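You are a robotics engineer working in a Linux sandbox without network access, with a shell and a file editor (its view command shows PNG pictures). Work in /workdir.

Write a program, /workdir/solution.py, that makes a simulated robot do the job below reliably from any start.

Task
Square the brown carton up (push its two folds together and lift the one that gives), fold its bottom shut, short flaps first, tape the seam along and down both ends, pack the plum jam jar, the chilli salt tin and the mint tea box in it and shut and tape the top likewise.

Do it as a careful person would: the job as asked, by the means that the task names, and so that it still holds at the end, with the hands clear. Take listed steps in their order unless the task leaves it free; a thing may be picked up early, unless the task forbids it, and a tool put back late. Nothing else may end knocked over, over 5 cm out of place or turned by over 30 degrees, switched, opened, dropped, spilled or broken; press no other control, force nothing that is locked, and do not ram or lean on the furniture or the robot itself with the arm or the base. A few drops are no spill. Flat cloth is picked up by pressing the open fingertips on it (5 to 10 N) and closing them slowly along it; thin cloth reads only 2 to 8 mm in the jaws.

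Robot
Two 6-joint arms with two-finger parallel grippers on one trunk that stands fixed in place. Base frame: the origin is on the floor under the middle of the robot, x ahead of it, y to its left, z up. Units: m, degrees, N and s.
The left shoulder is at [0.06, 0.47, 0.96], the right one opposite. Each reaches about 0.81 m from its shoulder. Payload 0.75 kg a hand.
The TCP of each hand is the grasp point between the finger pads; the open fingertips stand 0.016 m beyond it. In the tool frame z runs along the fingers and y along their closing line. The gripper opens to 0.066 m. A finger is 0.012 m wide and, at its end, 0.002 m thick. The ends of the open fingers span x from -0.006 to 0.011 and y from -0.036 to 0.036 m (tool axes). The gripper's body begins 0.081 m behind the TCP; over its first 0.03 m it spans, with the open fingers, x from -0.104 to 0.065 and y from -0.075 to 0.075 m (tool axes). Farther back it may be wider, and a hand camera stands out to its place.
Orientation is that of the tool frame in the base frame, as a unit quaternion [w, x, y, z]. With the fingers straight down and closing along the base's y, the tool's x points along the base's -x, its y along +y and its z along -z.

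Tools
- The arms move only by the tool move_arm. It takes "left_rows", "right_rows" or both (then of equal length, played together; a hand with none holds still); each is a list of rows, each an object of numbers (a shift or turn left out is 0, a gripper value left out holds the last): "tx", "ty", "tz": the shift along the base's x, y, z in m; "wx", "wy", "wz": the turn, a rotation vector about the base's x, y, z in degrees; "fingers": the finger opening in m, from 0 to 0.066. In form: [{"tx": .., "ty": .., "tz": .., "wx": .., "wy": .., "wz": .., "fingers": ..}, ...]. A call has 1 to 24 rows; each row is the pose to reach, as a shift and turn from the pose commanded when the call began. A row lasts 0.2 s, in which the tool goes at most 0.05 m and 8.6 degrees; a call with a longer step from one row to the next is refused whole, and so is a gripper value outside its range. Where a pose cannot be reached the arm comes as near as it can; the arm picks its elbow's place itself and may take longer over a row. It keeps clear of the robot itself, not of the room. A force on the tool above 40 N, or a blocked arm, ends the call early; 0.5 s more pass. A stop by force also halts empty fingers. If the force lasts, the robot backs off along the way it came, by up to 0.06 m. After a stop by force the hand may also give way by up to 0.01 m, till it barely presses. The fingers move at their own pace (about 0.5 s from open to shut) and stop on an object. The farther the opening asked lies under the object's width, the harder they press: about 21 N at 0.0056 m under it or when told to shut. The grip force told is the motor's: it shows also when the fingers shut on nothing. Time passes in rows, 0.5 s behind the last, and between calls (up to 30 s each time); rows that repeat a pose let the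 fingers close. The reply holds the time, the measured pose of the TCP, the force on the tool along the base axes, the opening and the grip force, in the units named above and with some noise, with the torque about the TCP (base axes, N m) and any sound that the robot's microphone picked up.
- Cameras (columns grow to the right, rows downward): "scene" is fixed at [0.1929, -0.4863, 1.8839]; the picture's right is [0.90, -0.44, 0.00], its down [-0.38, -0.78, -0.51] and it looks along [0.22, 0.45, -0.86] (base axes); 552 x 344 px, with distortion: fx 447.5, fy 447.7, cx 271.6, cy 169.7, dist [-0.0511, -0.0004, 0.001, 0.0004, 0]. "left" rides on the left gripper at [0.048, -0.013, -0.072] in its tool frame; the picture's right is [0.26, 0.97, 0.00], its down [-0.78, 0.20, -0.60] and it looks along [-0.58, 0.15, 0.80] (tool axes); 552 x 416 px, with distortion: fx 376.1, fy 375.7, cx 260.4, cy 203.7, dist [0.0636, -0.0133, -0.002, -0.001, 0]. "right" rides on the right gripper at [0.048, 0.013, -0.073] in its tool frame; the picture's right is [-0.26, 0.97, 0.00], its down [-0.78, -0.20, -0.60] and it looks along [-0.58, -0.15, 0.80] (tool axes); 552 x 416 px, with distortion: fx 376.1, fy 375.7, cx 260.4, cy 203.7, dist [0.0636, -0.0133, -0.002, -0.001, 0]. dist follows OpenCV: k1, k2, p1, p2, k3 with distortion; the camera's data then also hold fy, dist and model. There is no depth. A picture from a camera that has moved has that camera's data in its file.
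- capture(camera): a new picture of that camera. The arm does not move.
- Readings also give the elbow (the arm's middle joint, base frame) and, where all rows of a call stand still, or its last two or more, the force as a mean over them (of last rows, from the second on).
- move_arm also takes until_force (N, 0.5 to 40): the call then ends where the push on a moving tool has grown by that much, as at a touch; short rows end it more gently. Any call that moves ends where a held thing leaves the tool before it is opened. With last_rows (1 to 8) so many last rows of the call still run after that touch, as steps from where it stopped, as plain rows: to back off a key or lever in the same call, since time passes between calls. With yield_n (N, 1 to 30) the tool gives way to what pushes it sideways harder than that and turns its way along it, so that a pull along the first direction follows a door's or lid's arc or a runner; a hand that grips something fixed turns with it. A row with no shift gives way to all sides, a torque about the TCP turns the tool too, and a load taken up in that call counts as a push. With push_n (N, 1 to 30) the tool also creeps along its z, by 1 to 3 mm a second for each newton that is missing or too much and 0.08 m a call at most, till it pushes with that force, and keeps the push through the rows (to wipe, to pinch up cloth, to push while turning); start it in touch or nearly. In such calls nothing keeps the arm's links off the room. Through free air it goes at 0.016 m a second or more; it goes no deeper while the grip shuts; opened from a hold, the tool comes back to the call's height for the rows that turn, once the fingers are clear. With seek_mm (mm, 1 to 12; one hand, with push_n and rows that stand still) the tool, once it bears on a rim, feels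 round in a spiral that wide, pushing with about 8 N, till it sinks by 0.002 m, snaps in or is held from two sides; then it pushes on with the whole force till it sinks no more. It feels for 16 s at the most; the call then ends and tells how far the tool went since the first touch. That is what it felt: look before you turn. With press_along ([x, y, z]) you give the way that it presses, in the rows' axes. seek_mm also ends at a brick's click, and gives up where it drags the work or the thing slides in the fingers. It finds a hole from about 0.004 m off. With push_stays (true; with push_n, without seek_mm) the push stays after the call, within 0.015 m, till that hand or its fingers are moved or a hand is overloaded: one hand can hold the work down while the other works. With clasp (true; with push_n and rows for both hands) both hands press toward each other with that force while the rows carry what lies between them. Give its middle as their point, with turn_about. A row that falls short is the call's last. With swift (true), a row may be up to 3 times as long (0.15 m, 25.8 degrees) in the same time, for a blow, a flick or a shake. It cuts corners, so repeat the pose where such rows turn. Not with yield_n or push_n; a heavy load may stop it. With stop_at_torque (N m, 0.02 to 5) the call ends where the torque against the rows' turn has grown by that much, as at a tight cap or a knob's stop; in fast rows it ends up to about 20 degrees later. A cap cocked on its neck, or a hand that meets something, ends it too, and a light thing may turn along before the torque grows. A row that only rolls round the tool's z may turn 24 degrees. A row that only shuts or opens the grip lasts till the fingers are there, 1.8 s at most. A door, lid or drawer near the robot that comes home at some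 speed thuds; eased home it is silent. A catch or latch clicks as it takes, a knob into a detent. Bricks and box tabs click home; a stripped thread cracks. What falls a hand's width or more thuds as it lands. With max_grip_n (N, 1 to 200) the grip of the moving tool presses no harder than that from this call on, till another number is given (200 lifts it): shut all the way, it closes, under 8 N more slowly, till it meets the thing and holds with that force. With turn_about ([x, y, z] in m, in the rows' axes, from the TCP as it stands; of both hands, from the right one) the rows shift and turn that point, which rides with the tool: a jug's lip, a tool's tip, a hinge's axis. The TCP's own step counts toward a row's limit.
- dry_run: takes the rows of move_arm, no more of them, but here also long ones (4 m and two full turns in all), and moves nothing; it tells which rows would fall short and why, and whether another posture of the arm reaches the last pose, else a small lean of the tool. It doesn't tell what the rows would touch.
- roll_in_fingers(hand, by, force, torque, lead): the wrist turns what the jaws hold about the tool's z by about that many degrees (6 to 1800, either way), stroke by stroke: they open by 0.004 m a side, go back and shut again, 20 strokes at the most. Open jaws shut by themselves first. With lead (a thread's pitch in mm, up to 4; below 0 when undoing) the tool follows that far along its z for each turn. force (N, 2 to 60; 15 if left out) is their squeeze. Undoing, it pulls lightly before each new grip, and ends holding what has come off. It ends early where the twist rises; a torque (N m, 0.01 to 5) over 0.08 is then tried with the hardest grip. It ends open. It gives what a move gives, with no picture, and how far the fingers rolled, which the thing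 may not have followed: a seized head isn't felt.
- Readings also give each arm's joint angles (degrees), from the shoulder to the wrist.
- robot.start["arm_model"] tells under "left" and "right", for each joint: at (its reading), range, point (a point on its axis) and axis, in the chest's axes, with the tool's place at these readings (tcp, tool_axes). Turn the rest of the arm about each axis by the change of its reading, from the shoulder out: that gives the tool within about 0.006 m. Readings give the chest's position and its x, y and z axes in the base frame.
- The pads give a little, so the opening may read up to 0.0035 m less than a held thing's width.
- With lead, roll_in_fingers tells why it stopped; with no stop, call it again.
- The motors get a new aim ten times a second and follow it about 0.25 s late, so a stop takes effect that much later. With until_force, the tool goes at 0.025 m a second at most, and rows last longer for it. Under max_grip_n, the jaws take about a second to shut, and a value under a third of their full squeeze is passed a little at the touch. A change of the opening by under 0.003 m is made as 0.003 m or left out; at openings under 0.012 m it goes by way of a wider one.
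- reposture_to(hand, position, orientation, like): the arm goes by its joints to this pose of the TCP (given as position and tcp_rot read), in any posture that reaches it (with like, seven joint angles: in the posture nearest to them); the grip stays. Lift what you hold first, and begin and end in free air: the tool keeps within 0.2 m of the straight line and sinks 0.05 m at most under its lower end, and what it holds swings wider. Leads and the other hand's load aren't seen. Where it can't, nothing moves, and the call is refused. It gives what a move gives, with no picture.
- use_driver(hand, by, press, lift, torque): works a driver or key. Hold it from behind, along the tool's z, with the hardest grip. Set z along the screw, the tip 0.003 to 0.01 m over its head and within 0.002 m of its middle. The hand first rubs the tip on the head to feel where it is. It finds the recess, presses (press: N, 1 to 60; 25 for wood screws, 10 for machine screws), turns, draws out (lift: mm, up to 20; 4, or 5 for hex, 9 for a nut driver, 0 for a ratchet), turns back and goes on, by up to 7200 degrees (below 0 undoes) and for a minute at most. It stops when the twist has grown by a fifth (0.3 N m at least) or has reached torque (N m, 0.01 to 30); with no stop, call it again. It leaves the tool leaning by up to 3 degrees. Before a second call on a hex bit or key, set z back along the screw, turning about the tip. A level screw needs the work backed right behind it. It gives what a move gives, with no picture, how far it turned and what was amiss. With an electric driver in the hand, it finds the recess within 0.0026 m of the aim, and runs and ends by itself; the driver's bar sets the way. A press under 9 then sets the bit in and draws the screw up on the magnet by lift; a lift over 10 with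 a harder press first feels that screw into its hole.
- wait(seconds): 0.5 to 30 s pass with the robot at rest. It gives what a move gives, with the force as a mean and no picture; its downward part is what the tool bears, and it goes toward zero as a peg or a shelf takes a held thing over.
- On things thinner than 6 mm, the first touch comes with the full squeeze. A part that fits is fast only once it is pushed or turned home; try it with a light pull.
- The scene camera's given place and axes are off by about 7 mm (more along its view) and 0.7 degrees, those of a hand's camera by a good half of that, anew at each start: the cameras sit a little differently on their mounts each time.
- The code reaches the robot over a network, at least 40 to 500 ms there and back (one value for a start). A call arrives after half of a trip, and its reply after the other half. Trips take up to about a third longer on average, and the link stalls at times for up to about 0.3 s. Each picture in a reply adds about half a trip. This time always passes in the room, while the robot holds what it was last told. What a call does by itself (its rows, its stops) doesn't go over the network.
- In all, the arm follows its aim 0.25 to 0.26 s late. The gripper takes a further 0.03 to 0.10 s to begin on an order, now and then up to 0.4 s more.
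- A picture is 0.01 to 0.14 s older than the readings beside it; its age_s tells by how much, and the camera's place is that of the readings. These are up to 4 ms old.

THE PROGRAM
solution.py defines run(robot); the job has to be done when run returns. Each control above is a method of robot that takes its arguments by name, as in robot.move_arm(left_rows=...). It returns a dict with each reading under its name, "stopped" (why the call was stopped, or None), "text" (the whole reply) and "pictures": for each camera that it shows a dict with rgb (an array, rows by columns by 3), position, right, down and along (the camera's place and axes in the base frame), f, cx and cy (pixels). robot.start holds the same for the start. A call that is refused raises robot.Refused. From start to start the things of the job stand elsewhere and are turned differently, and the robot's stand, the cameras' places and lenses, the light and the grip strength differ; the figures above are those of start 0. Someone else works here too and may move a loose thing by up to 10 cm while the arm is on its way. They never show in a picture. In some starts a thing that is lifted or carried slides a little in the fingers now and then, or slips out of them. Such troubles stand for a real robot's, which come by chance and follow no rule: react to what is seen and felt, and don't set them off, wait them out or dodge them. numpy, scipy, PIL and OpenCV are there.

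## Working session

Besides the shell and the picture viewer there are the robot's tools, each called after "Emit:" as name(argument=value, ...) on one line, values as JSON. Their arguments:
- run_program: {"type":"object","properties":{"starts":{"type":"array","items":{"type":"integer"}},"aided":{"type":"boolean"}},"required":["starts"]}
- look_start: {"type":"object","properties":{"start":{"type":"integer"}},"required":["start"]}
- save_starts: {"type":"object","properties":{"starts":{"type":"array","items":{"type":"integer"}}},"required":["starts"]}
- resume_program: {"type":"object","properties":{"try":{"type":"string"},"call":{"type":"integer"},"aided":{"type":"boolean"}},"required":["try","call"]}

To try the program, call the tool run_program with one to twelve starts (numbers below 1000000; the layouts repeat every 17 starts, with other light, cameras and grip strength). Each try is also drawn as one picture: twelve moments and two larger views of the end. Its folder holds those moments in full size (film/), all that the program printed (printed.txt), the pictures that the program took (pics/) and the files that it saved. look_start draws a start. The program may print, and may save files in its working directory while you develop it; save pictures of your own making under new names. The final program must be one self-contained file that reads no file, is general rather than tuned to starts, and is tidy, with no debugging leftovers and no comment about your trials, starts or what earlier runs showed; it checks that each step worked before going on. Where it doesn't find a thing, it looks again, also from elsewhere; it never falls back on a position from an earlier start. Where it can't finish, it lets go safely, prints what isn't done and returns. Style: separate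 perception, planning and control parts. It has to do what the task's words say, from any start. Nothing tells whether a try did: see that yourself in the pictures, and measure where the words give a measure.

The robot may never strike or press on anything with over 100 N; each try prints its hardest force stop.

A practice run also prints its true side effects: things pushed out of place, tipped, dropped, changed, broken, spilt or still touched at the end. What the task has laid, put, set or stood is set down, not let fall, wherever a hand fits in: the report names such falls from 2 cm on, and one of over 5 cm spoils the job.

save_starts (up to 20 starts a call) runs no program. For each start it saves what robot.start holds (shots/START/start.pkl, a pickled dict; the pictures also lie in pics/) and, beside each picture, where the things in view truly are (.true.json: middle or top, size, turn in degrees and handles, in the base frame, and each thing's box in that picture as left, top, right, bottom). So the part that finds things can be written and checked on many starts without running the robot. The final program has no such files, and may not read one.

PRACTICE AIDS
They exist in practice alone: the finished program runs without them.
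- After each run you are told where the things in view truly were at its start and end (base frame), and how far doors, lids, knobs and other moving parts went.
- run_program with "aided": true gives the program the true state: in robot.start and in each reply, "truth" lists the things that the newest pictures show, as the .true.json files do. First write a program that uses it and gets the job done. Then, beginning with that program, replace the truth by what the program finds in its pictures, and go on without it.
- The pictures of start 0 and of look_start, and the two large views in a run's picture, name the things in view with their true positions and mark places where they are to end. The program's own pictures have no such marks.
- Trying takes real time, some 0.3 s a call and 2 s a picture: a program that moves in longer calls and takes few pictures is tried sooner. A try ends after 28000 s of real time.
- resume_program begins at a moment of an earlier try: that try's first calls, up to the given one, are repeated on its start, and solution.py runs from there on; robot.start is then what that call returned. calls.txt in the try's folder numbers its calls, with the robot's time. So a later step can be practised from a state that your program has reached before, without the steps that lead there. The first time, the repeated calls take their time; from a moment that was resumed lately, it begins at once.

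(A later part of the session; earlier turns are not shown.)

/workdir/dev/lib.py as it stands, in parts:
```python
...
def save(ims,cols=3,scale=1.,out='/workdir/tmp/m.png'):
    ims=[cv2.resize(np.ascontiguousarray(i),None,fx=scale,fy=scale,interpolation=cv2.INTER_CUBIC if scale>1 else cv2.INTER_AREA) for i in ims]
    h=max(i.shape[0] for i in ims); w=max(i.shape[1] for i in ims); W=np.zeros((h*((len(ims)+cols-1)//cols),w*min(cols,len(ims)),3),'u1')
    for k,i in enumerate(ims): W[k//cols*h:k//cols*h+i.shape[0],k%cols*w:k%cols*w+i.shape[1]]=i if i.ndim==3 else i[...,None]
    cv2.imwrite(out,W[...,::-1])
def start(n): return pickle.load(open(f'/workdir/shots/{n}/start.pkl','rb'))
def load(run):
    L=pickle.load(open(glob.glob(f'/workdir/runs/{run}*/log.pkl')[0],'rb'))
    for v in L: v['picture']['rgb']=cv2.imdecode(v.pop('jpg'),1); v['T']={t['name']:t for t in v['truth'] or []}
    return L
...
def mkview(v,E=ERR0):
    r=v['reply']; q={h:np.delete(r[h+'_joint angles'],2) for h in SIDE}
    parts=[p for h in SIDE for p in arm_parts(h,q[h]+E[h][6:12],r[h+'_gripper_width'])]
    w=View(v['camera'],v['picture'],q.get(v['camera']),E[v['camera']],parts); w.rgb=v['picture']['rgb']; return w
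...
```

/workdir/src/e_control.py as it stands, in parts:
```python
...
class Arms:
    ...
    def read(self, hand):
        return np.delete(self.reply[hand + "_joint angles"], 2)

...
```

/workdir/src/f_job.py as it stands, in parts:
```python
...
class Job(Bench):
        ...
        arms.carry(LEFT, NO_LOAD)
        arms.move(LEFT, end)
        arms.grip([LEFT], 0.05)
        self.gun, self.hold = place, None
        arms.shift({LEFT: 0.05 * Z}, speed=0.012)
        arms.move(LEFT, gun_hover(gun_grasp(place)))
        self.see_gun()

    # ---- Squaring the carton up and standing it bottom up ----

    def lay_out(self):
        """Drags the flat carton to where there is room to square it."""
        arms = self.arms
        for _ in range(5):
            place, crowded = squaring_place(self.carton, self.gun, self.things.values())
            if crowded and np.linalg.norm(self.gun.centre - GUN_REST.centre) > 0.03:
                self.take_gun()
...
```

```bash
cd /workdir; cut -c1-210 runs/063_start9/dev.txt | grep -v "travel n" | sed 's/close_bottom\///; s/bottom up/bu/g' | sed -n 1,175p
```

```text
> 0 t=0 survey pic 0
  = plum jam jar pics 16.. shares [0.88] cpu 0.2 found [574 -303 806] 0.0 true [583 -303 806] 7.0 
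  = chilli salt tin pics 17.. shares [0.89] cpu 0.2 found [486 -312 796] 0.2 true [494 -313 796] 7.0 
  = mint tea box pics 18.. shares [1.0] cpu 0.3 found [396 -322 810] 6.6 true [404 -324 810] 7.0 
  = tape gun pics 19.. shares [0.96] cpu 0.9 found [593 295 769] -0.5 true None 
> 44 t=102 square_up pic 20
  = carton pics 20.. shares [0.83] cpu 0.1 found [409 -6 740] -0.3 true None 
> 45 t=102 square_up/lay_out pic 21
  = carton pics 21.. shares [0.81] cpu 0.5 found [409 -5 740] -0.2 true [415 -5 740] -0.0 
   50 lay_out:1599 follow n2 L lack[2 3 -2] F[-1 -0 1] w0 R lack[3 -2 1] F[-0 -1 1] w0  | [415 -5 740] -0.0
   51 lay_out:1600 follow n2 L lack[3 2 0] F[-0 1 6] w0 R lack[4 0 1] F[-1 -2 11] w0  | [415 -5 740] -0.0
   52 lay_out:1602 follow n12 L lack[4 1 2] F[-5 3 3] w0 R lack[3 -1 -1] F[-6 -4 6] w0  | [475 8 740] 0.6
   53 lay_out:1603 shift n2 L lack[1 1 2] F[-0 0 -1] w0 R lack[0 -1 -0] F[1 2 -3] w0  | [475 8 740] 0.6
   54 lay_out:1604 shift n2 L lack[0 -0 2] F[-0 -1 -2] w0 R lack[1 -1 2] F[-0 0 -1] w0  | [475 8 740] 0.6
  = carton pics 24.. shares [0.85] cpu 0.4 found [470 8 740] 0.4 true [475 8 740] 0.6 
  = carton pics 27.. shares [0.89] cpu 0.4 found [470 7 740] 0.4 true [475 8 740] 0.6 
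> 61 t=135 square_up/feel_table pic 30
   62 feel_table:1612 follow n2 L lack[1 -0 -0] F[-0 2 0] w0 R lack[-0 0 0] F[1 -0 1] w50  | [475 8 740] 0.6
   63 feel_table:1614 follow n3 L lack[3 -2 1] F[-5 7 13] w0 R lack[3 4 2] F[-2 -2 10] w50  | [475 8 740] 0.6
   64 feel_table:1617 follow n2 L lack[2 1 1] F[-1 0 -2] w0 R lack[2 3 -1] F[-6 -5 9] w51  | [475 8 740] 0.6
   65 feel_table:1618 settle n1 L lack[-1 0 -2] F[0 -2 -3] w0  | [475 8 740] 0.6
   66 feel_table:1618 settle n1 L lack[-0 -1 1] F[0 -0 1] w0  | [475 8 740] 0.6
   67 feel_table:1618 settle n1 L lack[0 -1 0] F[1 -2 -3] w0  | [475 8 740] 0.6
> 67 t=145 square_up/pin pic 30
   68 pin:1624 move n1 L lack[0 -1 0] F[1 -2 -2] w0  | [475 8 740] 0.6
   69 pin:1626 move n4 L lack[1 1 0] F[-2 3 2] w0  | [477 7 740] -0.0
   70 pin:1627 move n3 L lack[1 0 1] F[-3 5 12] w0  | [477 7 740] -0.6
   71 square_up:1643 move n5 R lack[4 -3 -0] F[-3 -6 2] w51  | [478 9 740] -0.0
   72 square_up:1647 move n4 R lack[2 0 3] F[1 -4 -2] w51  | [479 10 740] 0.6
   73 square_up:1647 move n4 R lack[2 1 3] F[1 -4 -3] w51  
   74 square_up:1647 move n7 R lack[1 3 4] F[1 -3 -3] w51  
   75 square_up:1647 move n13 R lack[-1 1 -1] F[-0 -1 -0] w51  
   76 square_up:1647 move n12 R lack[0 1 1] F[-3 -4 1] w50  
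   77 square_up:1649 move n15 R lack[-2 5 3] F[-6 -9 3] w51  
   79 square_up:1651 shift n3 L lack[-2 -0 0] F[2 -3 -2] w0  
   80 square_up:1652 move n8 L lack[-2 -1 0] F[1 -3 -2] w0  
   81 square_up:1653 move n15 R lack[0 -1 1] F[4 3 -1] w50  
   82 square_up:1654 shift n2 R lack[0 0 2] F[4 3 -1] w50  
  = carton pics 30.. shares [0.79] cpu 0.9 found [473 98 819] -0.3 lying sh -2.1 [-0 -0 -0 -0] true [479 98 819] 0.0 lying sh -2.4 [0 1 0 0] 
> 85 t=192 stand_up pic 33
  = carton pics 33.. shares [0.78] cpu 0.9 found [473 98 819] -0.3 lying sh -2.2 [-0 -0 -0 -0] true [479 98 819] 0.0 lying sh -2.4 [0 1 0 0] 
  = carton pics 36.. shares [0.73] cpu 0.9 found [474 98 819] -0.0 lying sh -2.2 [0 0 -0 -0] true [479 98 819] 0.0 lying sh -2.4 [0 1 0 0] 
   94 stand_up:1663 follow n3 L lack[2 1 0] F[-2 1 1] w51 R lack[1 0 -2] F[-1 -2 2] w50  | [479 98 819] 0.0 lying sh -2.4 [0 1 0 0]
   95 stand_up:1664 grip n1 L lack[1 1 1] F[-1 1 2] w2 R lack[-1 -1 -2] F[-1 -3 3] w2  | [480 98 819] 0.3 lying sh -0.6 [1 2 0 0]
   96 stand_up:1667 follow n21 L lack[2 1 1] F[-4 3 -1] w2 R lack[1 0 1] F[-3 -3 -2] w2  | [358 4 884] 1.1 bu sh 1.0 [0 -0 0 0]
   97 stand_up:1667 follow n2 L lack[1 1 1] F[-4 4 -2] w2 R lack[1 1 1] F[-3 -4 -2] w2  | [346 -1 882] 1.3 bu sh 0.8 [1 -0 0 0]
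   98 stand_up:1668 follow n3 L lack[0 1 -3] F[3 -3 11] w2 R lack[-1 1 -1] F[4 3 10] w2  | [348 -1 864] 1.3 bu sh 1.3 [0 -0 0 0]
   99 stand_up:1669 grip n1 L lack[0 -0 2] F[0 -1 1] w39 R lack[-0 1 2] F[2 2 1] w39  | [348 -1 864] 1.3 bu sh 1.3 [0 -0 0 0]
   100 stand_up:1670 follow n8 L lack[0 -0 1] F[-0 -0 -2] w39 R lack[1 2 2] F[0 1 -2] w39  | [348 -1 864] 1.3 bu sh 1.3 [0 -0 0 0]
  = carton pics 39.. shares [0.72] cpu 0.9 found [345 -3 864] 1.0 bu sh -0.7 [0 0 0 0] true [348 -1 864] 1.3 bu sh 1.3 [0 -0 0 0] 
> 103 t=224 stand_up/bring_to_work pic 42
  = carton pics 42.. shares [0.8] cpu 1.0 found [344 -1 864] 0.3 bu sh 0.5 [0 -0 0 0] true [348 -1 864] 1.3 bu sh 1.3 [0 -0 0 0] 
   108 bring_to_work:1679 follow n3 L lack[1 1 1] F[1 -0 2] w39 R lack[-1 2 0] F[-0 0 1] w39  | [348 -1 864] 1.3 bu sh 1.3 [0 -0 0 0]
   109 bring_to_work:1680 grip n1 L lack[1 1 2] F[-0 -2 1] w2 R lack[0 1 1] F[-1 -1 2] w2  | [348 -2 864] 1.3 bu sh 0.9 [-0 -0 0 0]
   110 bring_to_work:1683 follow n8 L lack[0 -1 2] F[-1 2 1] w2 R lack[0 0 0] F[-1 -1 3] w2  | [388 19 864] -38.9 bu sh 0.4 [0 0 0 0]
   111 bring_to_work:1684 grip n1 L lack[1 -0 3] F[-3 2 0] w39 R lack[-0 -0 1] F[0 -0 1] w39  | [387 20 864] -38.9 bu sh 0.3 [0 0 0 0]
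   112 bring_to_work:1685 shift n2 L lack[0 -0 5] F[-3 2 -2] w39 R lack[1 1 1] F[-0 1 -2] w39  | [387 20 864] -38.9 bu sh 0.3 [0 0 0 0]
  = carton pics 45.. shares [0.84] cpu 0.9 found [382 20 864] -39.3 bu sh 0.4 [0 -0 0 0] true [387 20 864] -38.9 bu sh 0.3 [0 0 0 0] 
> 115 t=239 close_bottom pic 48
> 115 t=239 shut_bottom pic 48
> 115 t=239 shut_bottom/fold_short_bottom pic 48
  = carton pics 48.. shares [0.71] cpu 0.8 found [383 21 864] -39.6 bu sh 0.2 [0 -0 0 -0] true [387 20 864] -38.9 bu sh 0.3 [0 0 0 0] 
   120 fold_short_bottom:1699 follow n2 L lack[-1 0 1] F[5 -4 -0] w0 R lack[1 1 1] F[-0 -1 1] w0  | [387 20 864] -38.9 bu sh 0.3 [0 0 0 0]
   121 fold_short_bottom:1701 follow n12 L lack[10 12 -2] F[-1 -4 2] w0 R lack[-3 -4 -5] F[0 1 1] w0  | [384 18 864] -38.9 bu sh 3.2 [152 155 0 -0]
   123 fold_short_bottom:1703 follow n6 L lack[1 0 3] F[0 0 -2] w0 R lack[-1 0 0] F[1 4 -0] w0  | [384 18 864] -38.7 bu sh 2.6 [100 101 0 -0]
   124 fold_short_bottom:1704 follow n3 L lack[1 0 1] F[-5 4 -1] w0 R lack[-1 1 1] F[0 1 -2] w0  | [384 18 864] -38.7 bu sh 2.6 [100 101 0 -0]
  = carton pics 51.. shares [0.77] cpu 1.0 found [379 18 864] -39.4 bu sh 2.1 [100 101 -1 -0] true [384 18 864] -38.7 bu sh 2.6 [100 101 0 -0] 
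  = carton pics 54.. shares [0.72] cpu 0.9 found [380 18 864] -38.9 bu sh 2.4 [97 98 -0 -0] true [384 18 864] -38.7 bu sh 2.6 [100 101 0 -0] 
   132 shut_bottom:1718 follow n2 L lack[-0 0 1] F[1 -1 2] w0 R lack[-1 2 -1] F[-6 -5 -2] w0  | [384 18 864] -38.7 bu sh 2.6 [100 101 0 -0]
   133 shut_bottom:1719 settle n1 R lack[1 -1 2] F[-6 -4 -2] w0  | [384 18 864] -38.7 bu sh 2.6 [100 101 0 -0]
   134 shut_bottom:1719 settle n1 L lack[-1 -0 -1] F[1 -2 -1] w0 R lack[2 -2 3] F[3 2 0] w0  | [384 18 864] -38.7 bu sh 2.6 [100 101 0 -0]
   135 shut_bottom:1719 settle n1 L lack[-1 -1 3] F[-2 2 -1] w0 R lack[0 -0 3] F[7 4 1] w0  | [384 18 864] -38.7 bu sh 2.6 [100 101 0 -0]
   136 shut_bottom:1722 follow n12 L lack[8 3 -1] F[-6 5 4] w0 R lack[-17 11 -9] F[5 -3 4] w0  | [388 15 864] -47.3 bu sh 2.6 [96 95 49 39]
   137 shut_bottom:1724 follow n6 L lack[9 3 -0] F[-4 2 12] w0 R lack[-26 18 1] F[7 -2 4] w0  | [380 23 864] -47.7 bu sh 2.6 [96 95 90 69]
> 137 t=285 shut_bottom/lay_bar pic 57
   138 lay_bar:1776 move n3 R lack[-3 7 0] F[3 -6 16] w0  | [380 23 864] -47.7 bu sh 2.6 [96 95 90 89]
   139 lay_bar:1777 shift n3 L lack[2 -0 -0] F[0 0 -2] w0  | [377 26 863] -47.7 bu sh 2.6 [96 95 90 89]
   140 lay_bar:1778 shift n3 L lack[1 1 -1] F[2 -2 -0] w0  | [377 27 863] -47.5 bu sh 2.6 [96 95 90 89]
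   141 lay_bar:1779 move n2 R lack[-1 4 1] F[0 -1 19] w0  | [378 26 863] -47.5 bu sh 2.6 [96 95 90 89]
  = carton pics 57.. shares [0.68] cpu 0.6 found [371 27 864] -47.8 bu sh 2.2 [90 90 90 90] true [378 26 863] -47.5 bu sh 2.6 [96 95 90 89] 
> 143 t=291 tape pic 59
> 143 t=291 tape/take_gun pic 59
  = tape gun pics 59.. shares [0.88] cpu 0.3 found [593 298 769] -0.3 true [598 300 769] 0.0 
   148 take_gun:1544 move n3 L lack[-0 0 1] F[0 0 2] w51  | [377 27 863] -47.0 bu sh 2.6 [96 95 90 89]
   149 take_gun:1546 move n4 L lack[1 -1 1] F[-1 0 2] w51  | [377 27 863] -47.0 bu sh 2.6 [96 95 90 89]
   150 take_gun:1547 settle n1 L lack[-2 0 -2] F[1 -1 -2] w51  | [377 27 863] -47.0 bu sh 2.6 [96 95 90 89]
   151 take_gun:1547 settle n1 L lack[1 -0 2] F[0 1 1] w51  | [377 27 863] -47.0 bu sh 2.6 [96 95 90 89]
   152 take_gun:1547 settle n1 L lack[0 -2 -0] F[0 -1 -2] w51  | [377 27 863] -47.0 bu sh 2.6 [96 95 90 89]
   153 take_gun:1548 grip n1 L lack[-1 -1 -1] F[3 -0 0] w22  | [377 27 863] -47.0 bu sh 2.6 [96 95 90 89]
   154 take_gun:1552 shift n10 L lack[-0 2 -0] F[0 -0 -5] w22  | [377 27 863] -47.0 bu sh 2.6 [96 95 90 89]
   155 take_gun:1553 shift n6 L lack[-0 -0 1] F[0 0 -6] w22  | [377 27 863] -47.0 bu sh 2.6 [96 95 90 89]
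> 155 t=315 tape/take_gun/check_gun pic 61
  = hold -0.2059 -0.0028 53.0 share 0.84
> 157 t=315 tape/tape_near_end pic 63
> 159 t=326 tape/tape_near_end/check_gun pic 63
  = hold -0.2059 -0.0024 53.1 share 0.03
   162 tape_near_end:1807 roll n4 L lack[-1 2 4] F[2 -7 -3] w22 roller [-133 -54] 
   163 tape_near_end:1808 settle n1 L lack[-1 -2 4] F[-0 -4 -5] w22 roller [-131 -54] 
   164 tape_near_end:1808 settle n1 L lack[1 1 -1] F[0 -1 -6] w22 roller [-138 -49] 
   165 tape_near_end:1808 settle n1 L lack[-0 0 -2] F[-1 2 -6] w22 roller [-135 -48] 
   ! 334.1 ['heard: rip']
   166 tape_near_end:1810 roll n3 L lack[-4 -2 -3] F[-1 -9 -3] w23 roller [-104 -45] 
   ! 336.7 ['heard: rip']
   167 tape_near_end:1811 roll n7 L lack[-10 -7 -12] F[-2 -3 -2] w23 roller [-95 6] 
   168 tape_near_end:1812 roll n2 L lack[-15 -9 -10] F[-2 6 -8] w22 roller [-92 14] 
   169 tape_near_end:1813 roll n4 L lack[-6 -4 -10] F[-2 7 -8] w22 roller [-113 31] 
   170 tape_near_end:1818 roll n3 L lack[-10 -5 -3] F[3 -8 -1] w22 roller [-85 23] 
   ! 343.1 ['heard: rip']
   171 tape_near_end:1819 roll n4 L lack[-3 -5 1] F[2 -6 3] w22 roller [-79 12] 
> 171 t=343 tape/tape_seam pic 65
   172 tape_seam:1825 shift n5 R lack[1 0 -4] F[-1 -1 -2] w0 roller [-77 10] 
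   173 tape_seam:1826 move n6 R lack[-1 0 -0] F[3 2 -1] w0 roller [-77 11] 
   ! 352.3 ['heard: snap']
   174 tape_seam:1827 roll n21 L lack[-5 -8 0] F[2 -2 2] w22 roller [43 11] 
   175 tape_seam:1827 roll n11 L lack[-4 -7 -1] F[-4 1 2] w22 roller [93 10] 
   176 tape_seam:1828 move n4 R lack[-0 0 -2] F[0 -0 1] w0 roller [93 10] 
   177 tape_seam:1829 move n5 R lack[-1 2 0] F[1 1 18] w0 roller [93 10] 
   178 tape_seam:1830 roll n8 L lack[-7 -12 12] F[-4 2 -6] w22 roller [128 -5] 
> 178 t=362 tape/tape_far_end pic 65
   179 tape_far_end:1835 roll n7 L lack[-5 -10 5] F[-7 1 -6] w22 roller [132 2] 
   180 tape_far_end:1836 roll n21 L lack[-0 -2 -7] F[-8 1 -6] w22 roller [131 -2] 
   181 tape_far_end:1841 settle n1 L lack[1 0 -3] F[1 0 -3] w22 roller [125 -2] 
   182 tape_far_end:1841 settle n1 L lack[1 1 1] F[-7 1 -5] w22 roller [123 -5] 
   183 tape_far_end:1841 settle n1 L lack[-1 1 -1] F[4 -1 -5] w22 roller [128 -7] 
   184 tape_far_end:1843 roll n2 L lack[2 3 -3] F[11 2 -4] w23 roller [115 -1] 
   185 tape_far_end:1844 roll n7 L lack[3 5 -5] F[2 2 -3] w23 roller [113 -40] 
   186 tape_far_end:1848 roll n5 L lack[1 5 -3] F[9 -0 -4] w23 roller [112 -42] 
   187 tape_far_end:1848 roll n5 L lack[1 5 -3] F[8 1 -4] w23 roller [110 -42] 
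   188 tape_far_end:1848 roll n5 L lack[-0 3 -4] F[8 0 -3] w23 roller [113 -43] 
   189 tape_far_end:1848 roll n5 L lack[-1 1 -5] F[8 0 -2] w23 roller [114 -43] 
   190 tape_far_end:1848 roll n5 L lack[-3 -0 -8] F[8 0 1] w23 roller [116 -40] 
   191 tape_far_end:1850 roll n10 L lack[1 2 -2] F[-6 2 -6] w23 roller [150 -48] 
   192 tape_far_end:1851 roll n7 L lack[0 1 -2] F[-7 2 -7] w23 roller [165 42] 
TROUBLE tape_far_end the tape is not cut
Traceback (most recent call last):
  File "solution.py", line 2135, in run
    elif CODE: CODE(Job(r))
               ~~~~^^^^^^^^
  File "solution.py", line 2146, in CODE
    for n, step in j.steps()[:4]: step()
                                  ~~~~^^
  File "solution.py", line 2079, in g
    try: return f(s, *a, **k)
                ~^^^^^^^^^^^^
  File "solution.py", line 1871, in close_bottom
    self.tape(GUN_REST)
    ~~~~~~~~~^^^^^^^^^^
  File "solution.py", line 2079, in g
    try: return f(s, *a, **k)
                ~^^^^^^^^^^^^
  File "solution.py", line 1858, in tape
    self.tape_far_end()
    ~~~~~~~~~~~~~~~~~^^
  File "solution.py", line 2079, in g
    try: return f(s, *a, **k)
                ~^^^^^^^^^^^^
  File "solution.py", line 1852, in tape_far_end
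    require(cut or "snap" in arms.heard, "the tape is not cut")
    ~~~~~~~^^^^^^^^^^^^^^^^^^^^^^^^^^^^^^^^^^^^^^^^^^^^^^^^^^^^
  File "solution.py", line 1422, in require
    raise Trouble(otherwise)
<run_path>.Trouble: the tape is not cut
```

```bash
cd /workdir; for s in 0 4; do echo == $s; cut -c1-170 runs/063_start$s/dev.txt | grep -v "travel n" | sed 's/close_bottom\///; s/bottom up/bu/g' | awk '/BAD|NOT FOUND/ {print} /shut_bottom:17(22|24)/ {print} /tape_near_end pic/ {p=1} p' | grep -v "^>" | cut -c1-150 | sed 's/ | .*bu sh.*//' ; done; tail -12 runs/063_start7/dev.txt | head -3; grep "= carton" runs/063_start7/dev.txt
```

```text
== 0
   136 shut_bottom:1722 follow n12 L lack[5 4 1] F[-6 5 3] w0 R lack[-16 8 -7] F[5 -3 6] w0 
   137 shut_bottom:1724 follow n6 L lack[5 5 -1] F[-3 -2 12] w0 R lack[-10 6 5] F[2 1 5] w0 
  = hold -0.1966 -0.0061 52.3 share 0.17
   163 tape_near_end:1807 roll n4 L lack[-2 1 5] F[2 -6 -3] w22 roller [-133 -54] 
   164 tape_near_end:1808 settle n1 L lack[1 -1 -0] F[1 -3 -5] w22 roller [-135 -50] 
   165 tape_near_end:1810 roll n3 L lack[-4 -3 -1] F[-2 -8 -2] w23 roller [-102 -46] 
   ! 282.8 ['heard: rip']
   166 tape_near_end:1811 roll n7 L lack[-5 -4 -6] F[-5 3 -6] w23 roller [-101 1] 
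   ! 283.8 ['heard: rip']
   167 tape_near_end:1812 roll n2 L lack[-8 -5 -9] F[-3 5 -6] w23 roller [-101 13] 
   168 tape_near_end:1813 roll n4 L lack[-3 -1 -8] F[-2 6 -7] w22 roller [-117 29] 
   169 tape_near_end:1818 roll n3 L lack[-9 -3 -1] F[2 -7 -2] w22 roller [-86 22] 
   ! 288.1 ['heard: rip']
   170 tape_near_end:1819 roll n4 L lack[-2 -4 -6] F[0 -5 5] w22 roller [-81 19] 
   171 tape_seam:1825 shift n5 R lack[0 -1 -2] F[-2 -0 -2] w0 roller [-80 18] 
   172 tape_seam:1826 move n6 R lack[-0 -3 -1] F[4 2 -0] w0 roller [-79 18] 
   ! 296.6 ['heard: rip, rip']
   173 tape_seam:1827 roll n21 L lack[-3 -3 -7] F[-4 1 7] w22 roller [36 18] 
   174 tape_seam:1827 roll n10 L lack[-3 -4 -6] F[-2 1 6] w22 roller [89 16] 
   175 tape_seam:1828 move n4 R lack[1 -2 -1] F[0 0 1] w0 roller [89 16] 
   176 tape_seam:1829 move n5 R lack[-0 -2 1] F[0 -0 20] w0 roller [89 15] 
   ! 304.7 ['heard: snap']
   177 tape_seam:1830 roll n8 L lack[-2 -4 -3] F[-4 1 3] w22 roller [113 12] 
   178 tape_far_end:1835 roll n7 L lack[-5 -10 7] F[-5 2 -6] w22 roller [130 2] 
   179 tape_far_end:1836 roll n20 L lack[-0 -1 -7] F[-7 1 -6] w22 roller [130 -3] 
   ! 312.6 ['heard: rip']
   180 tape_far_end:1843 roll n2 L lack[5 5 -9] F[11 1 -4] w24 roller [108 10] 
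   181 tape_far_end:1844 roll n7 L lack[4 5 -11] F[-1 3 -4] w24 roller [110 -31] 
   182 tape_far_end:1848 roll n5 L lack[3 4 -9] F[8 -1 -5] w24 roller [109 -34] 
   ! 318.1 ['heard: snap']
   183 tape_far_end:1848 roll n5 L lack[4 4 -8] F[9 1 -4] w24 roller [107 -36] 
   184 tape_far_end:1850 roll n3 L lack[1 3 -4] F[0 -1 -6] w24 roller [143 -44] 
   185 tape_far_end:1851 roll n7 L lack[4 3 -8] F[-7 2 -7] w23 roller [158 49] 
   186 tape:1859 shift n5 R lack[2 -2 1] F[0 1 -2] w0 roller [159 48] 
   187 tape:1860 shift n2 R lack[1 -3 2] F[-0 0 -2] w0 roller [159 48] 
   190 put_gun:1570 move n2 L lack[-0 -1 2] F[-0 0 -2] w22  
   191 put_gun:1571 settle n1 L lack[-0 -1 -1] F[3 -0 -5] w22  
   192 put_gun:1572 move n8 L lack[-2 2 -2] F[-0 0 0] w22  
   193 put_gun:1574 move n9 L lack[-0 2 -0] F[0 0 1] w22  
   194 put_gun:1576 move n1 L lack[0 1 0] F[2 1 5] w22  
   195 put_gun:1577 grip n1 L lack[1 1 0] F[0 1 0] w50  
   196 put_gun:1579 shift n5 L lack[-1 2 -2] F[-1 0 -2] w50  
   197 put_gun:1580 move n2 L lack[-0 1 -1] F[-0 0 -2] w50  
  = tape gun pics 65.. shares [0.87] cpu 0.3 found [563 420 769] 7.9 true [568 422 769] 8.0 
  = carton pics 67.. shares [0.58, 0.58] cpu 2.1 found [379 20 864] -51.7 bu sh 3.1 [90 90 90 90] true [384 20 864] -51.5 bu sh 2.5 [96 93 90 90] 
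== 4
   160 shut_bottom:1722 follow n12 L lack[2 0 -3] F[-7 8 4] w0 R lack[-17 11 -6] F[5 -3 4] w0 
   161 shut_bottom:1724 follow n6 L lack[2 0 -1] F[-2 -1 12] w0 R lack[-15 10 2] F[5 0 3] w0 
  = hold -0.2027 -0.0078 46.0 share 0.26
   187 tape_near_end:1807 roll n4 L lack[-2 2 3] F[2 -6 -4] w22 roller [-132 -53]
   188 tape_near_end:1808 settle n1 L lack[0 1 1] F[-0 -4 -4] w22 roller [-136 -51]
   189 tape_near_end:1808 settle n1 L lack[-0 -1 -1] F[2 -6 -3] w22 roller [-134 -49]
   190 tape_near_end:1808 settle n1 L lack[0 -1 -0] F[-2 2 -6] w22 roller [-134 -50]
   ! 302.4 ['heard: rip']
   191 tape_near_end:1810 roll n3 L lack[1 -0 -2] F[-3 -7 -3] w22 roller [-109 -46]
   ! 304.4 ['heard: rip']
   192 tape_near_end:1811 roll n7 L lack[-2 -3 -8] F[-5 2 -5] w22 roller [-104 2]
   ! 305.4 ['heard: rip']
   193 tape_near_end:1812 roll n2 L lack[-9 -5 -11] F[-3 4 -5] w22 roller [-99 15]
   194 tape_near_end:1813 roll n4 L lack[-4 -2 -8] F[-2 6 -7] w22 roller [-115 29]
   195 tape_near_end:1818 roll n3 L lack[-10 -5 -2] F[1 -6 -2] w22 roller [-84 22]
   ! 309.6 ['heard: rip']
   196 tape_near_end:1819 roll n4 L lack[-4 -4 0] F[1 -6 5] w22 roller [-79 12]
   197 tape_seam:1825 shift n5 R lack[5 -3 -1] F[1 1 -2] w0 roller [-78 13]
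   198 tape_seam:1826 move n7 R lack[1 -3 -3] F[4 3 0] w0 roller [-78 13]
   ! 318.0 ['heard: rip, rip, rip']
   199 tape_seam:1827 roll n21 L lack[-4 -6 -1] F[-3 2 3] w22 roller [41 12]
   ! 320.8 ['heard: rip, rip']
   200 tape_seam:1827 roll n11 L lack[-3 -7 -2] F[-5 1 4] w22 roller [92 11]
   201 tape_seam:1828 move n4 R lack[1 -2 -2] F[-2 -1 2] w0 roller [91 12]
   202 tape_seam:1829 move n5 R lack[1 1 2] F[1 1 17] w0 roller [91 11]
   ! 326.0 ['heard: rip']
   203 tape_seam:1830 roll n8 L lack[-9 -13 13] F[-5 2 -6] w22 roller [128 -5]
   204 tape_far_end:1835 roll n7 L lack[-5 -10 6] F[-7 2 -8] w22 roller [132 2]
   205 tape_far_end:1836 roll n21 L lack[-0 -3 -7] F[-2 1 -3] w22 roller [134 -5]
   ! 333.8 ['heard: snap']
   206 tape_far_end:1843 roll n2 L lack[16 20 -11] F[4 -0 -4] w22 roller [88 13]
   207 tape_far_end:1844 roll n7 L lack[15 19 -38] F[2 -1 6] w22 roller [88 3]
   ! 338.3 ['heard: rip']
   208 tape_far_end:1850 roll n9 L lack[11 13 -40] F[4 -2 10] w24 roller [122 -4]
   209 tape_far_end:1851 roll n7 L lack[2 2 -4] F[5 -1 -4] w22 roller [162 44]
   210 tape:1859 shift n5 R lack[3 -1 1] F[-0 -0 -2] w0 roller [162 46]
   211 tape:1860 shift n2 R lack[2 -2 -2] F[-0 0 -2] w0 roller [162 47]
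   ! 348.0 ['heard: snap']
   214 put_gun:1570 move n2 L lack[0 -0 2] F[0 0 -2] w22 
   215 put_gun:1571 settle n1 L lack[-1 -1 0] F[3 -1 -5] w22 
   216 put_gun:1572 move n8 L lack[-3 2 -3] F[-0 1 1] w22 
   217 put_gun:1574 move n9 L lack[-1 1 -1] F[1 1 -0] w22 
   218 put_gun:1576 move n1 L lack[-0 1 -0] F[-0 1 1] w22 
   219 put_gun:1577 grip n1 L lack[1 1 1] F[-0 -0 1] w50 
   220 put_gun:1579 shift n5 L lack[-0 1 -2] F[-0 0 -1] w50 
   221 put_gun:1580 move n2 L lack[1 0 -2] F[-0 -1 -2] w50 
  = tape gun pics 71.. shares [0.73] cpu 0.3 found [562 416 769] 7.7 true [559 417 769] 8.0 
  = carton pics 73.. shares [0.57, 0.57] cpu 2.1 found [398 7 864] -54.5 bu sh 2.8 [90 90 90 90] true [395 5 864] -53.9 bu sh 2.6 [94 93 90 90] 
    try: return f(s, *a, **k)
                ~^^^^^^^^^^^^
  File "solution.py", line 1596, in lay_out
  = carton pics 20.. shares [0.88] cpu 0.1 found [428 76 740] 81.6 true None 
  = carton pics 21.. shares [0.83] cpu 0.4 found [427 77 740] 81.6 true [429 76 740] 81.4 
  = carton pics 24.. shares [0.86] cpu 0.4 found [410 59 740] 46.3 true [411 57 740] 45.4 
  = carton pics 27.. shares [0.92] cpu 0.5 found [409 59 740] 45.9 true [411 57 740] 45.4 
  = carton pics 30.. shares [0.89] cpu 0.4 found [409 59 740] 46.0 true [411 57 740] 45.4 
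  = carton pics 33.. shares [0.91] cpu 0.4 found [409 59 740] 45.9 true [411 57 740] 45.4 
  = carton pics 36.. shares [0.87] cpu 0.5 found [410 59 740] 46.1 true [411 57 740] 45.4 
```

```bash
cd /workdir; sed -n '/^@guarded/,$p' runs/060*/solution.py; cut -c1-200 runs/060*/printed.txt | head -50
```

```text
@guarded
def run(robot,S):
    global INP,INR
    b=S['b']=Bot(robot,DQ9,'059_start9'); b.f={L:0,R:0}
    INP=V(-.1991,.0316,-.0052); INR=Ry(-51.3)@DOWN@Rz(180); b.at[L]=INR.T@-INP
    c=V(.376,.0325,.841); A=Rz(-39.5); W=lambda *a:c+A@V(*a); s=A[:,1]; n=A[:,0]
    def G(pts,**k): gunpath(b,[(W(0,l,z),lam) for l,z,lam in pts],s,**k)
    def tell(t): b.cap(); print(t,gunstate(b,c,A),'read',rollerread(b,c,A),flaps(b,'top')[:9],b.truth['brown carton']['centre'][:2])
    G([(-.1205,.002,0)],speed=.005,F={L:3*s+2*Z}); G([(-.1205,.021,0)],speed=.005,F={L:2*Z}); G([(-.098,.019,0)],speed=.005,F={L:2*s}); tell('corner')
    G([(-.095,.0115,0),(-.088,.0115,0)],speed=.005,F={L:2*s-8*Z}); tell('top')
    if type(robot).__name__!='Mock' and rollerread(b,c,A)[1]<-104: return
    b.by(R,V(0,0,.01)); b.by(R,A@V(.05,0,.04),speed=.012); b.by(R,A@V(.03,-.04,.01))
    G([(0,.0115,10)],speed=.008,F={L:2*s-8*Z}); tell('top'); G([(.08,.0115,22)],speed=.008,F={L:2*s-8*Z}); tell('top')
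    RB=A@Rx(33)@Ry(15)@DOWN; back=lambda g,z=-.025:(tip(W(0,-.109-g,z),RB),RB,0)
    b.go(R,W(.09,-.12,.07),A@Rx(18)@Ry(35)@DOWN,0); b.go(R,*back(.025,.04)); b.go(R,*back(.014)); b.settle(R); b.go(R,*back(0.002),speed=.006)
    G([(.1,.0115,42)],speed=.005,turn=4,F={L:2*s-7*Z}); tell('end')
    G([(.112,.0115,48)],speed=.005,turn=4,F={L:2*s-5*Z}); G([(.123,.004,52)],speed=.005,turn=4,F={L:2*s-3*Z}); tell('corner')
    b.path({L:[GT(W(0,.1215,-.012),gunR(s,56))],R:[back(0)]},speed=.005,turn=4,F={L:-3*Z,R:1*s}); tell('over')
    b.path({L:[GT(W(0,.1205,-.014),gunR(s,56))],R:[back(0)]},speed=.005,F={L:-2*Z-6*s,R:6*s})
    b.path({L:[GT(W(0,.1205,-.055),gunR(s,56))],R:[back(0)]},speed=.006,F={L:-2*Z-6*s,R:6*s}); tell('wall')
    for lam in (45,36,28,20,12):
        G([(.1205,-.058,lam)],turn=3,F={L:-3*s}); tell('cut%d'%lam)
        if 'snap' in b.log[-2]['text']: break
    b.path({L:[GT(W(0,.15,-.06),gunR(s,30))],R:[back(.02)]},speed=.008); tell('away')
    G([(.17,.03,30)],speed=.012); tell('up')
corner roller [-86.  11.] n 5/2 lean -1 F [ 6. -4. -2.] w 21.8 read [  6. -82.  22.] b:90 f:89 [0.438, -0.014]
   ! 633.1 ['heard: rip']
top roller [-80.  10.] n 1/-4 lean -1 F [ 4. -4.  6.] w 21.8 read [  0. -83.  20.] b:90 f:90 [0.438, -0.014]
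   ! 642.8 ['heard: rip, rip, rip']
top roller [ 9. 11.] n 1/-4 lean 8 F [ 3. -2.  7.] w 21.8 read [ 2. 10. 21.] b:90 f:90 [0.438, -0.014]
   ! 647.6 ['heard: rip, rip, rip']
top roller [77. 11.] n 2/-1 lean 23 F [-2. -2.  8.] w 22.1 read [ 3. 90. 17.] b:90 f:90 [0.438, -0.014]
   ! 659.3 ['heard: rip']
end roller [92. 11.] n 0/-1 lean 45 F [-3. -3.  3.] w 22.7 read [  0. 114.   9.] b:90 f:90 [0.438, -0.014]
corner roller [128. -11.] n 1/-1 lean 49 F [-4. -3. -3.] w 22.0 read [ -1. 136.  -3.] b:90 f:90 [0.438, -0.013]
over roller [123. -21.] n 3/-1 lean 53 F [-0. -0. -3.] w 22.0 read [  2. 130. -12.] b:90 f:90 [0.439, -0.012]
   ! 669.1 ['heard: rip']
   ! 671.5 ['heard: rip, snap, rip']
wall roller [127. -68.] n 1/0 lean 50 F [ 1.  6. -2.] w 23.9 read [  3. 117. -41.] b:90 f:90 [0.44, -0.011]
   ! 673.9 ['heard: snap']
cut45 roller [130. -67.] n 4/2 lean 40 F [ 4.  5. -6.] w 23.9 read [  7. 115. -42.] b:90 f:90 [0.441, -0.01]
away roller [165. -72.] n 3/2 lean 24 F [ 5.  1. -6.] w 23.9 read [  5. 145. -53.] b:90 f:90 [0.441, -0.01]
up roller [172.  20.] n 5/-2 lean 26 F [-0.  1. -6.] w 22.9 read [  3. 163.  36.] b:90 f:90 [0.441, -0.01]
```

```bash
cd /workdir; cat >> dev/lib.py <<'EOF'
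def st(v): return eval(v['state'],dict(globals(),array=np.array))
def lview(v):
    d,arms,E=st(v); return mkview(v,E)
def pics(run,idx,cols=3,scale=1.):
    L=load(run); save([L[i]['picture']['rgb'] if L[i]['camera']=='scene' else L[i]['picture']['rgb'][::-1,::-1] for i in idx],cols,scale); return L
EOF
cat > tmp/dbg.py <<'EOF'
exec(open('/workdir/dev/lib.py').read())
ims=[]
for run,idx in (('063_start0',(67,68,69)),('063_start4',(73,74,75)),('063_start9',(62,63,64))):
    L=load(run); ims+=[L[i]['picture']['rgb'] if L[i]['camera']=='scene' else L[i]['picture']['rgb'][::-1,::-1] for i in idx]
save(ims,3,1)
EOF
python tmp/dbg.py
```

```text
(no output)
```

View /workdir/tmp/m.png

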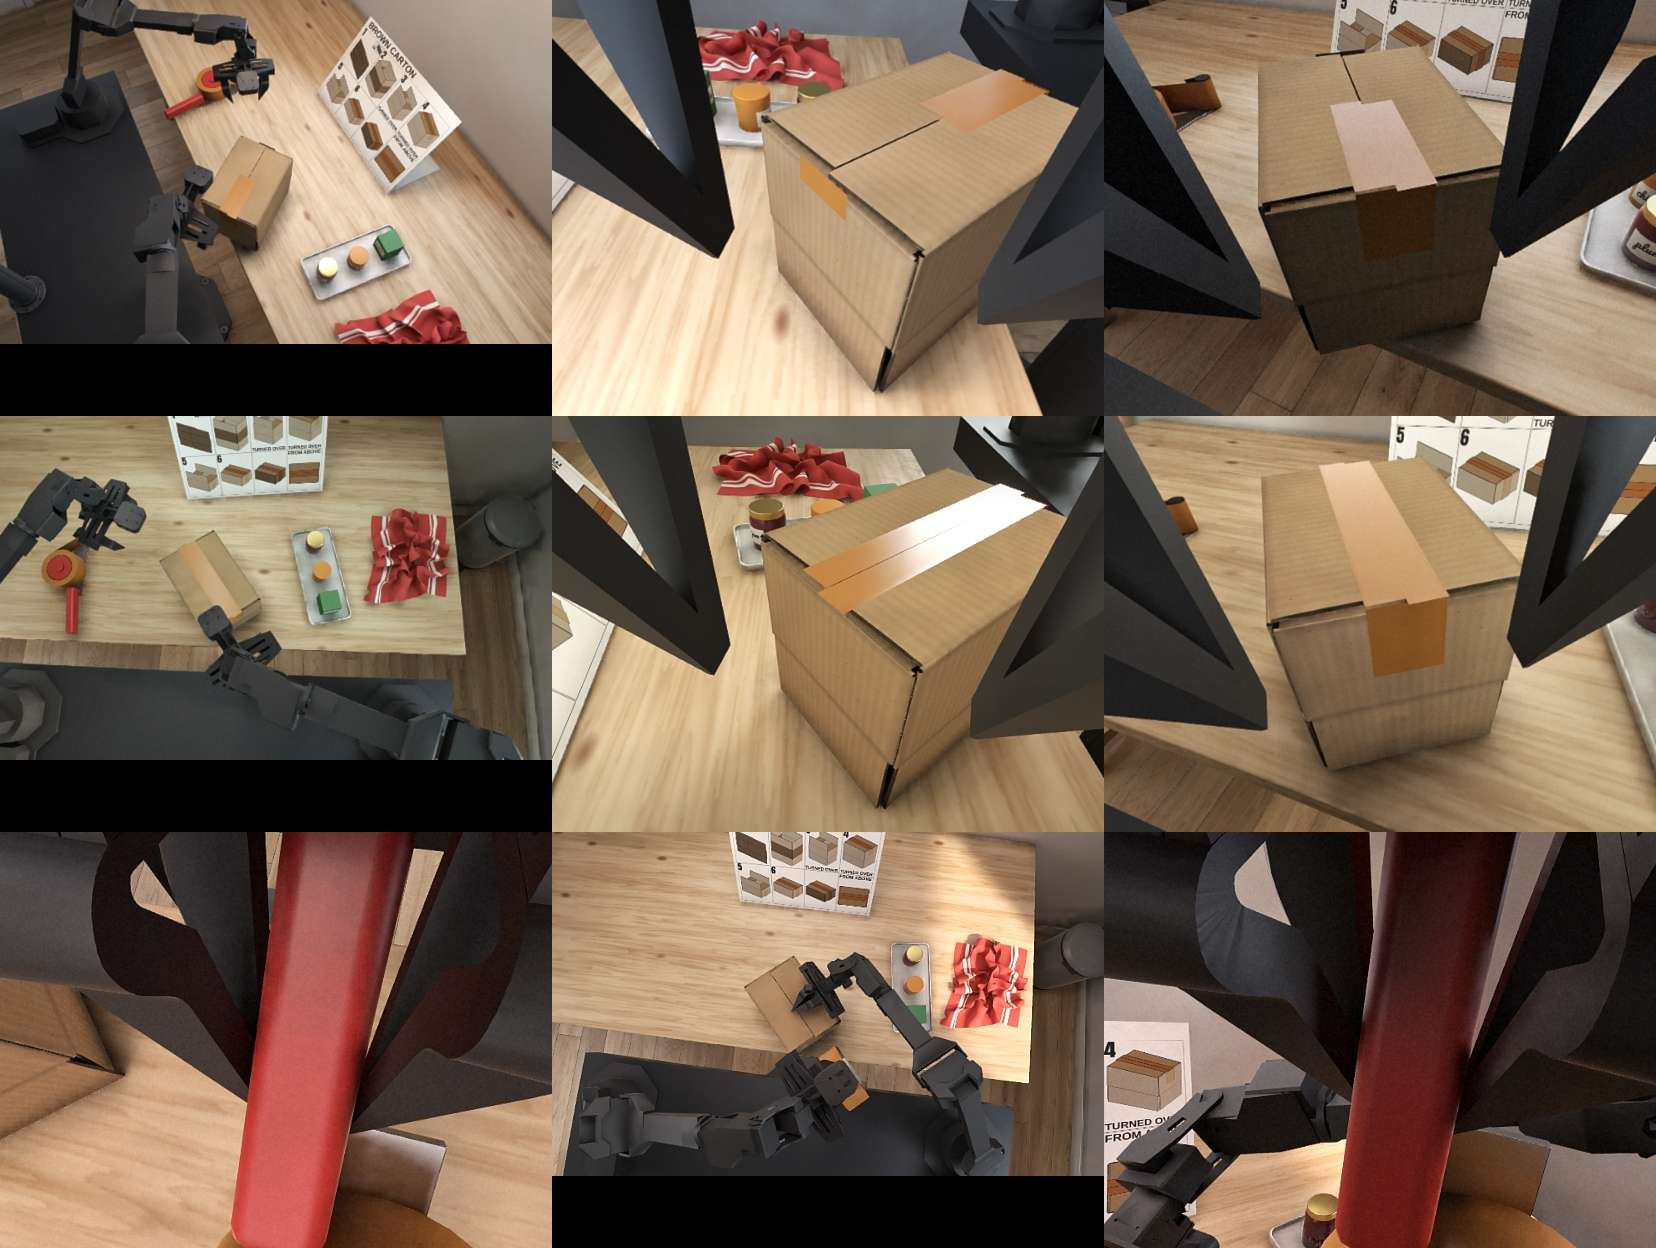

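```bash
cd /workdir; grep -n "def gunstate" -A14 runs/060*/solution.py; grep -n "def gunpose" -A10 runs/060*/solution.py; cat > tmp/dbg.py <<'EOF'
exec(open('/workdir/dev/lib.py').read())
L=load('063_start9')
for i in (60,62,64): print({k:v for k,v in L[i]['T'].get('red tape gun',{}).items() if k!='box'})
print([k for k in L[63]['T'] if 'carton' not in k])
im=L[60]['picture']['rgb'][::-1,::-1]; lf=load('063_start0')[69]['picture']['rgb']; 
s=start(15)['pictures']; 
save([im,cv2.resize(start(8)['pictures']['scene']['rgb'][0:100,160:300],None,fx=4,fy=4,interpolation=cv2.INTER_CUBIC)],2,1.2)
EOF
python tmp/dbg.py; grep -n "^> " runs/063_start{9,0,4}/dev.txt | grep "tape_near_end pic"
```

```text
289:def gunstate(b,c,A):
290-    g=b.truth['red tape gun']; C=A.T@(V(*g['centre'])-c)*1e3; H=A.T@(V(*g['handles'][0])-c)*1e3; d=H-C
291-    lam=np.degrees(np.arctan2(d[1],d[2]))-10.3; G=gunR(V(0,1,0),lam); o=C+G@V(141.5,-50.5,0)
292-    return f"roller {o[1:].round()} n {C[0]:.0f}/{H[0]:.0f} lean {lam:.0f} F {(A.T@b.force(L)).round()} w {b.last['left_gripper_width']*1e3:.1f}"
293-def inhand(b):
294-    global INP,INR
295-    b.cap(); g=b.truth['red tape gun']; p,Rr=b.pose(L); y=-Rr[:,1]; d=V(*g['centre'])-V(*g['handles'][0]); x=unit(d-y*(d@y)); G=np.column_stack([x,y,np.cross(x,y)])
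296-    o=V(*g['centre'])+G@V(.1415,-.0505,0)
297-    if type(b.r).__name__=='Mock': return
298-    INP=G.T@(p-o); INR=G.T@Rr; print('inhand',INP,'rel %.1f'%np.degrees(np.arcsin(INR[0,2])),'yaw %.1f'%np.degrees(np.arcsin(unit(d)@y)-.179))
299-def rollerread(b,c,A):
300-    p,Rr=b.pose(L); G=Rr@INR.T; return (A.T@(p-G@INP-c)*1e3).round()
301-def putgun(b,centre,yaw):
302-    A=Rz(yaw); o=V(*centre)+A@V(.1415,-.0505,0); Rr=A@Ry(-25)@DOWN@Rz(180); p=o+A@V(-.1985,.033,0); p[2]=.7665
303-    jgo(b,L,p+V(.02,0,.28),Rr); b.go(L,p+A@V(.02,0,.11),Rr); b.settle(L)
{'name': 'red tape gun', 'centre': [0.456, 0.35, 0.769], 'size': [0.307, 0.125, 0.058], 'yaw': 0.0, 'tilt': 0, 'foot_top_z': [0.74, 0.798], 'handles': [[0.362, 0.333, 0.769]]}
{'name': 'red tape gun', 'centre': [0.454, 0.349, 0.943], 'size': [0.307, 0.125, 0.058], 'yaw': 0.0, 'tilt': 27, 'foot_top_z': [0.848, 1.038], 'handles': [[0.37, 0.331, 0.985]]}
{'name': 'red tape gun', 'centre': [0.219, -0.113, 1.1], 'size': [0.307, 0.125, 0.058], 'yaw': -69.0, 'tilt': 93, 'foot_top_z': [0.944, 1.255], 'handles': [[0.23, -0.098, 1.193]]}
['plum jam jar', 'chilli salt tin', 'mint tea box', 'red tape gun']
runs/063_start9/dev.txt:125:> 157 t=315 close_bottom/tape/tape_near_end pic 63
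runs/063_start0/dev.txt:126:> 158 t=267 close_bottom/tape/tape_near_end pic 63
runs/063_start4/dev.txt:150:> 182 t=288 close_bottom/tape/tape_near_end pic 69
```

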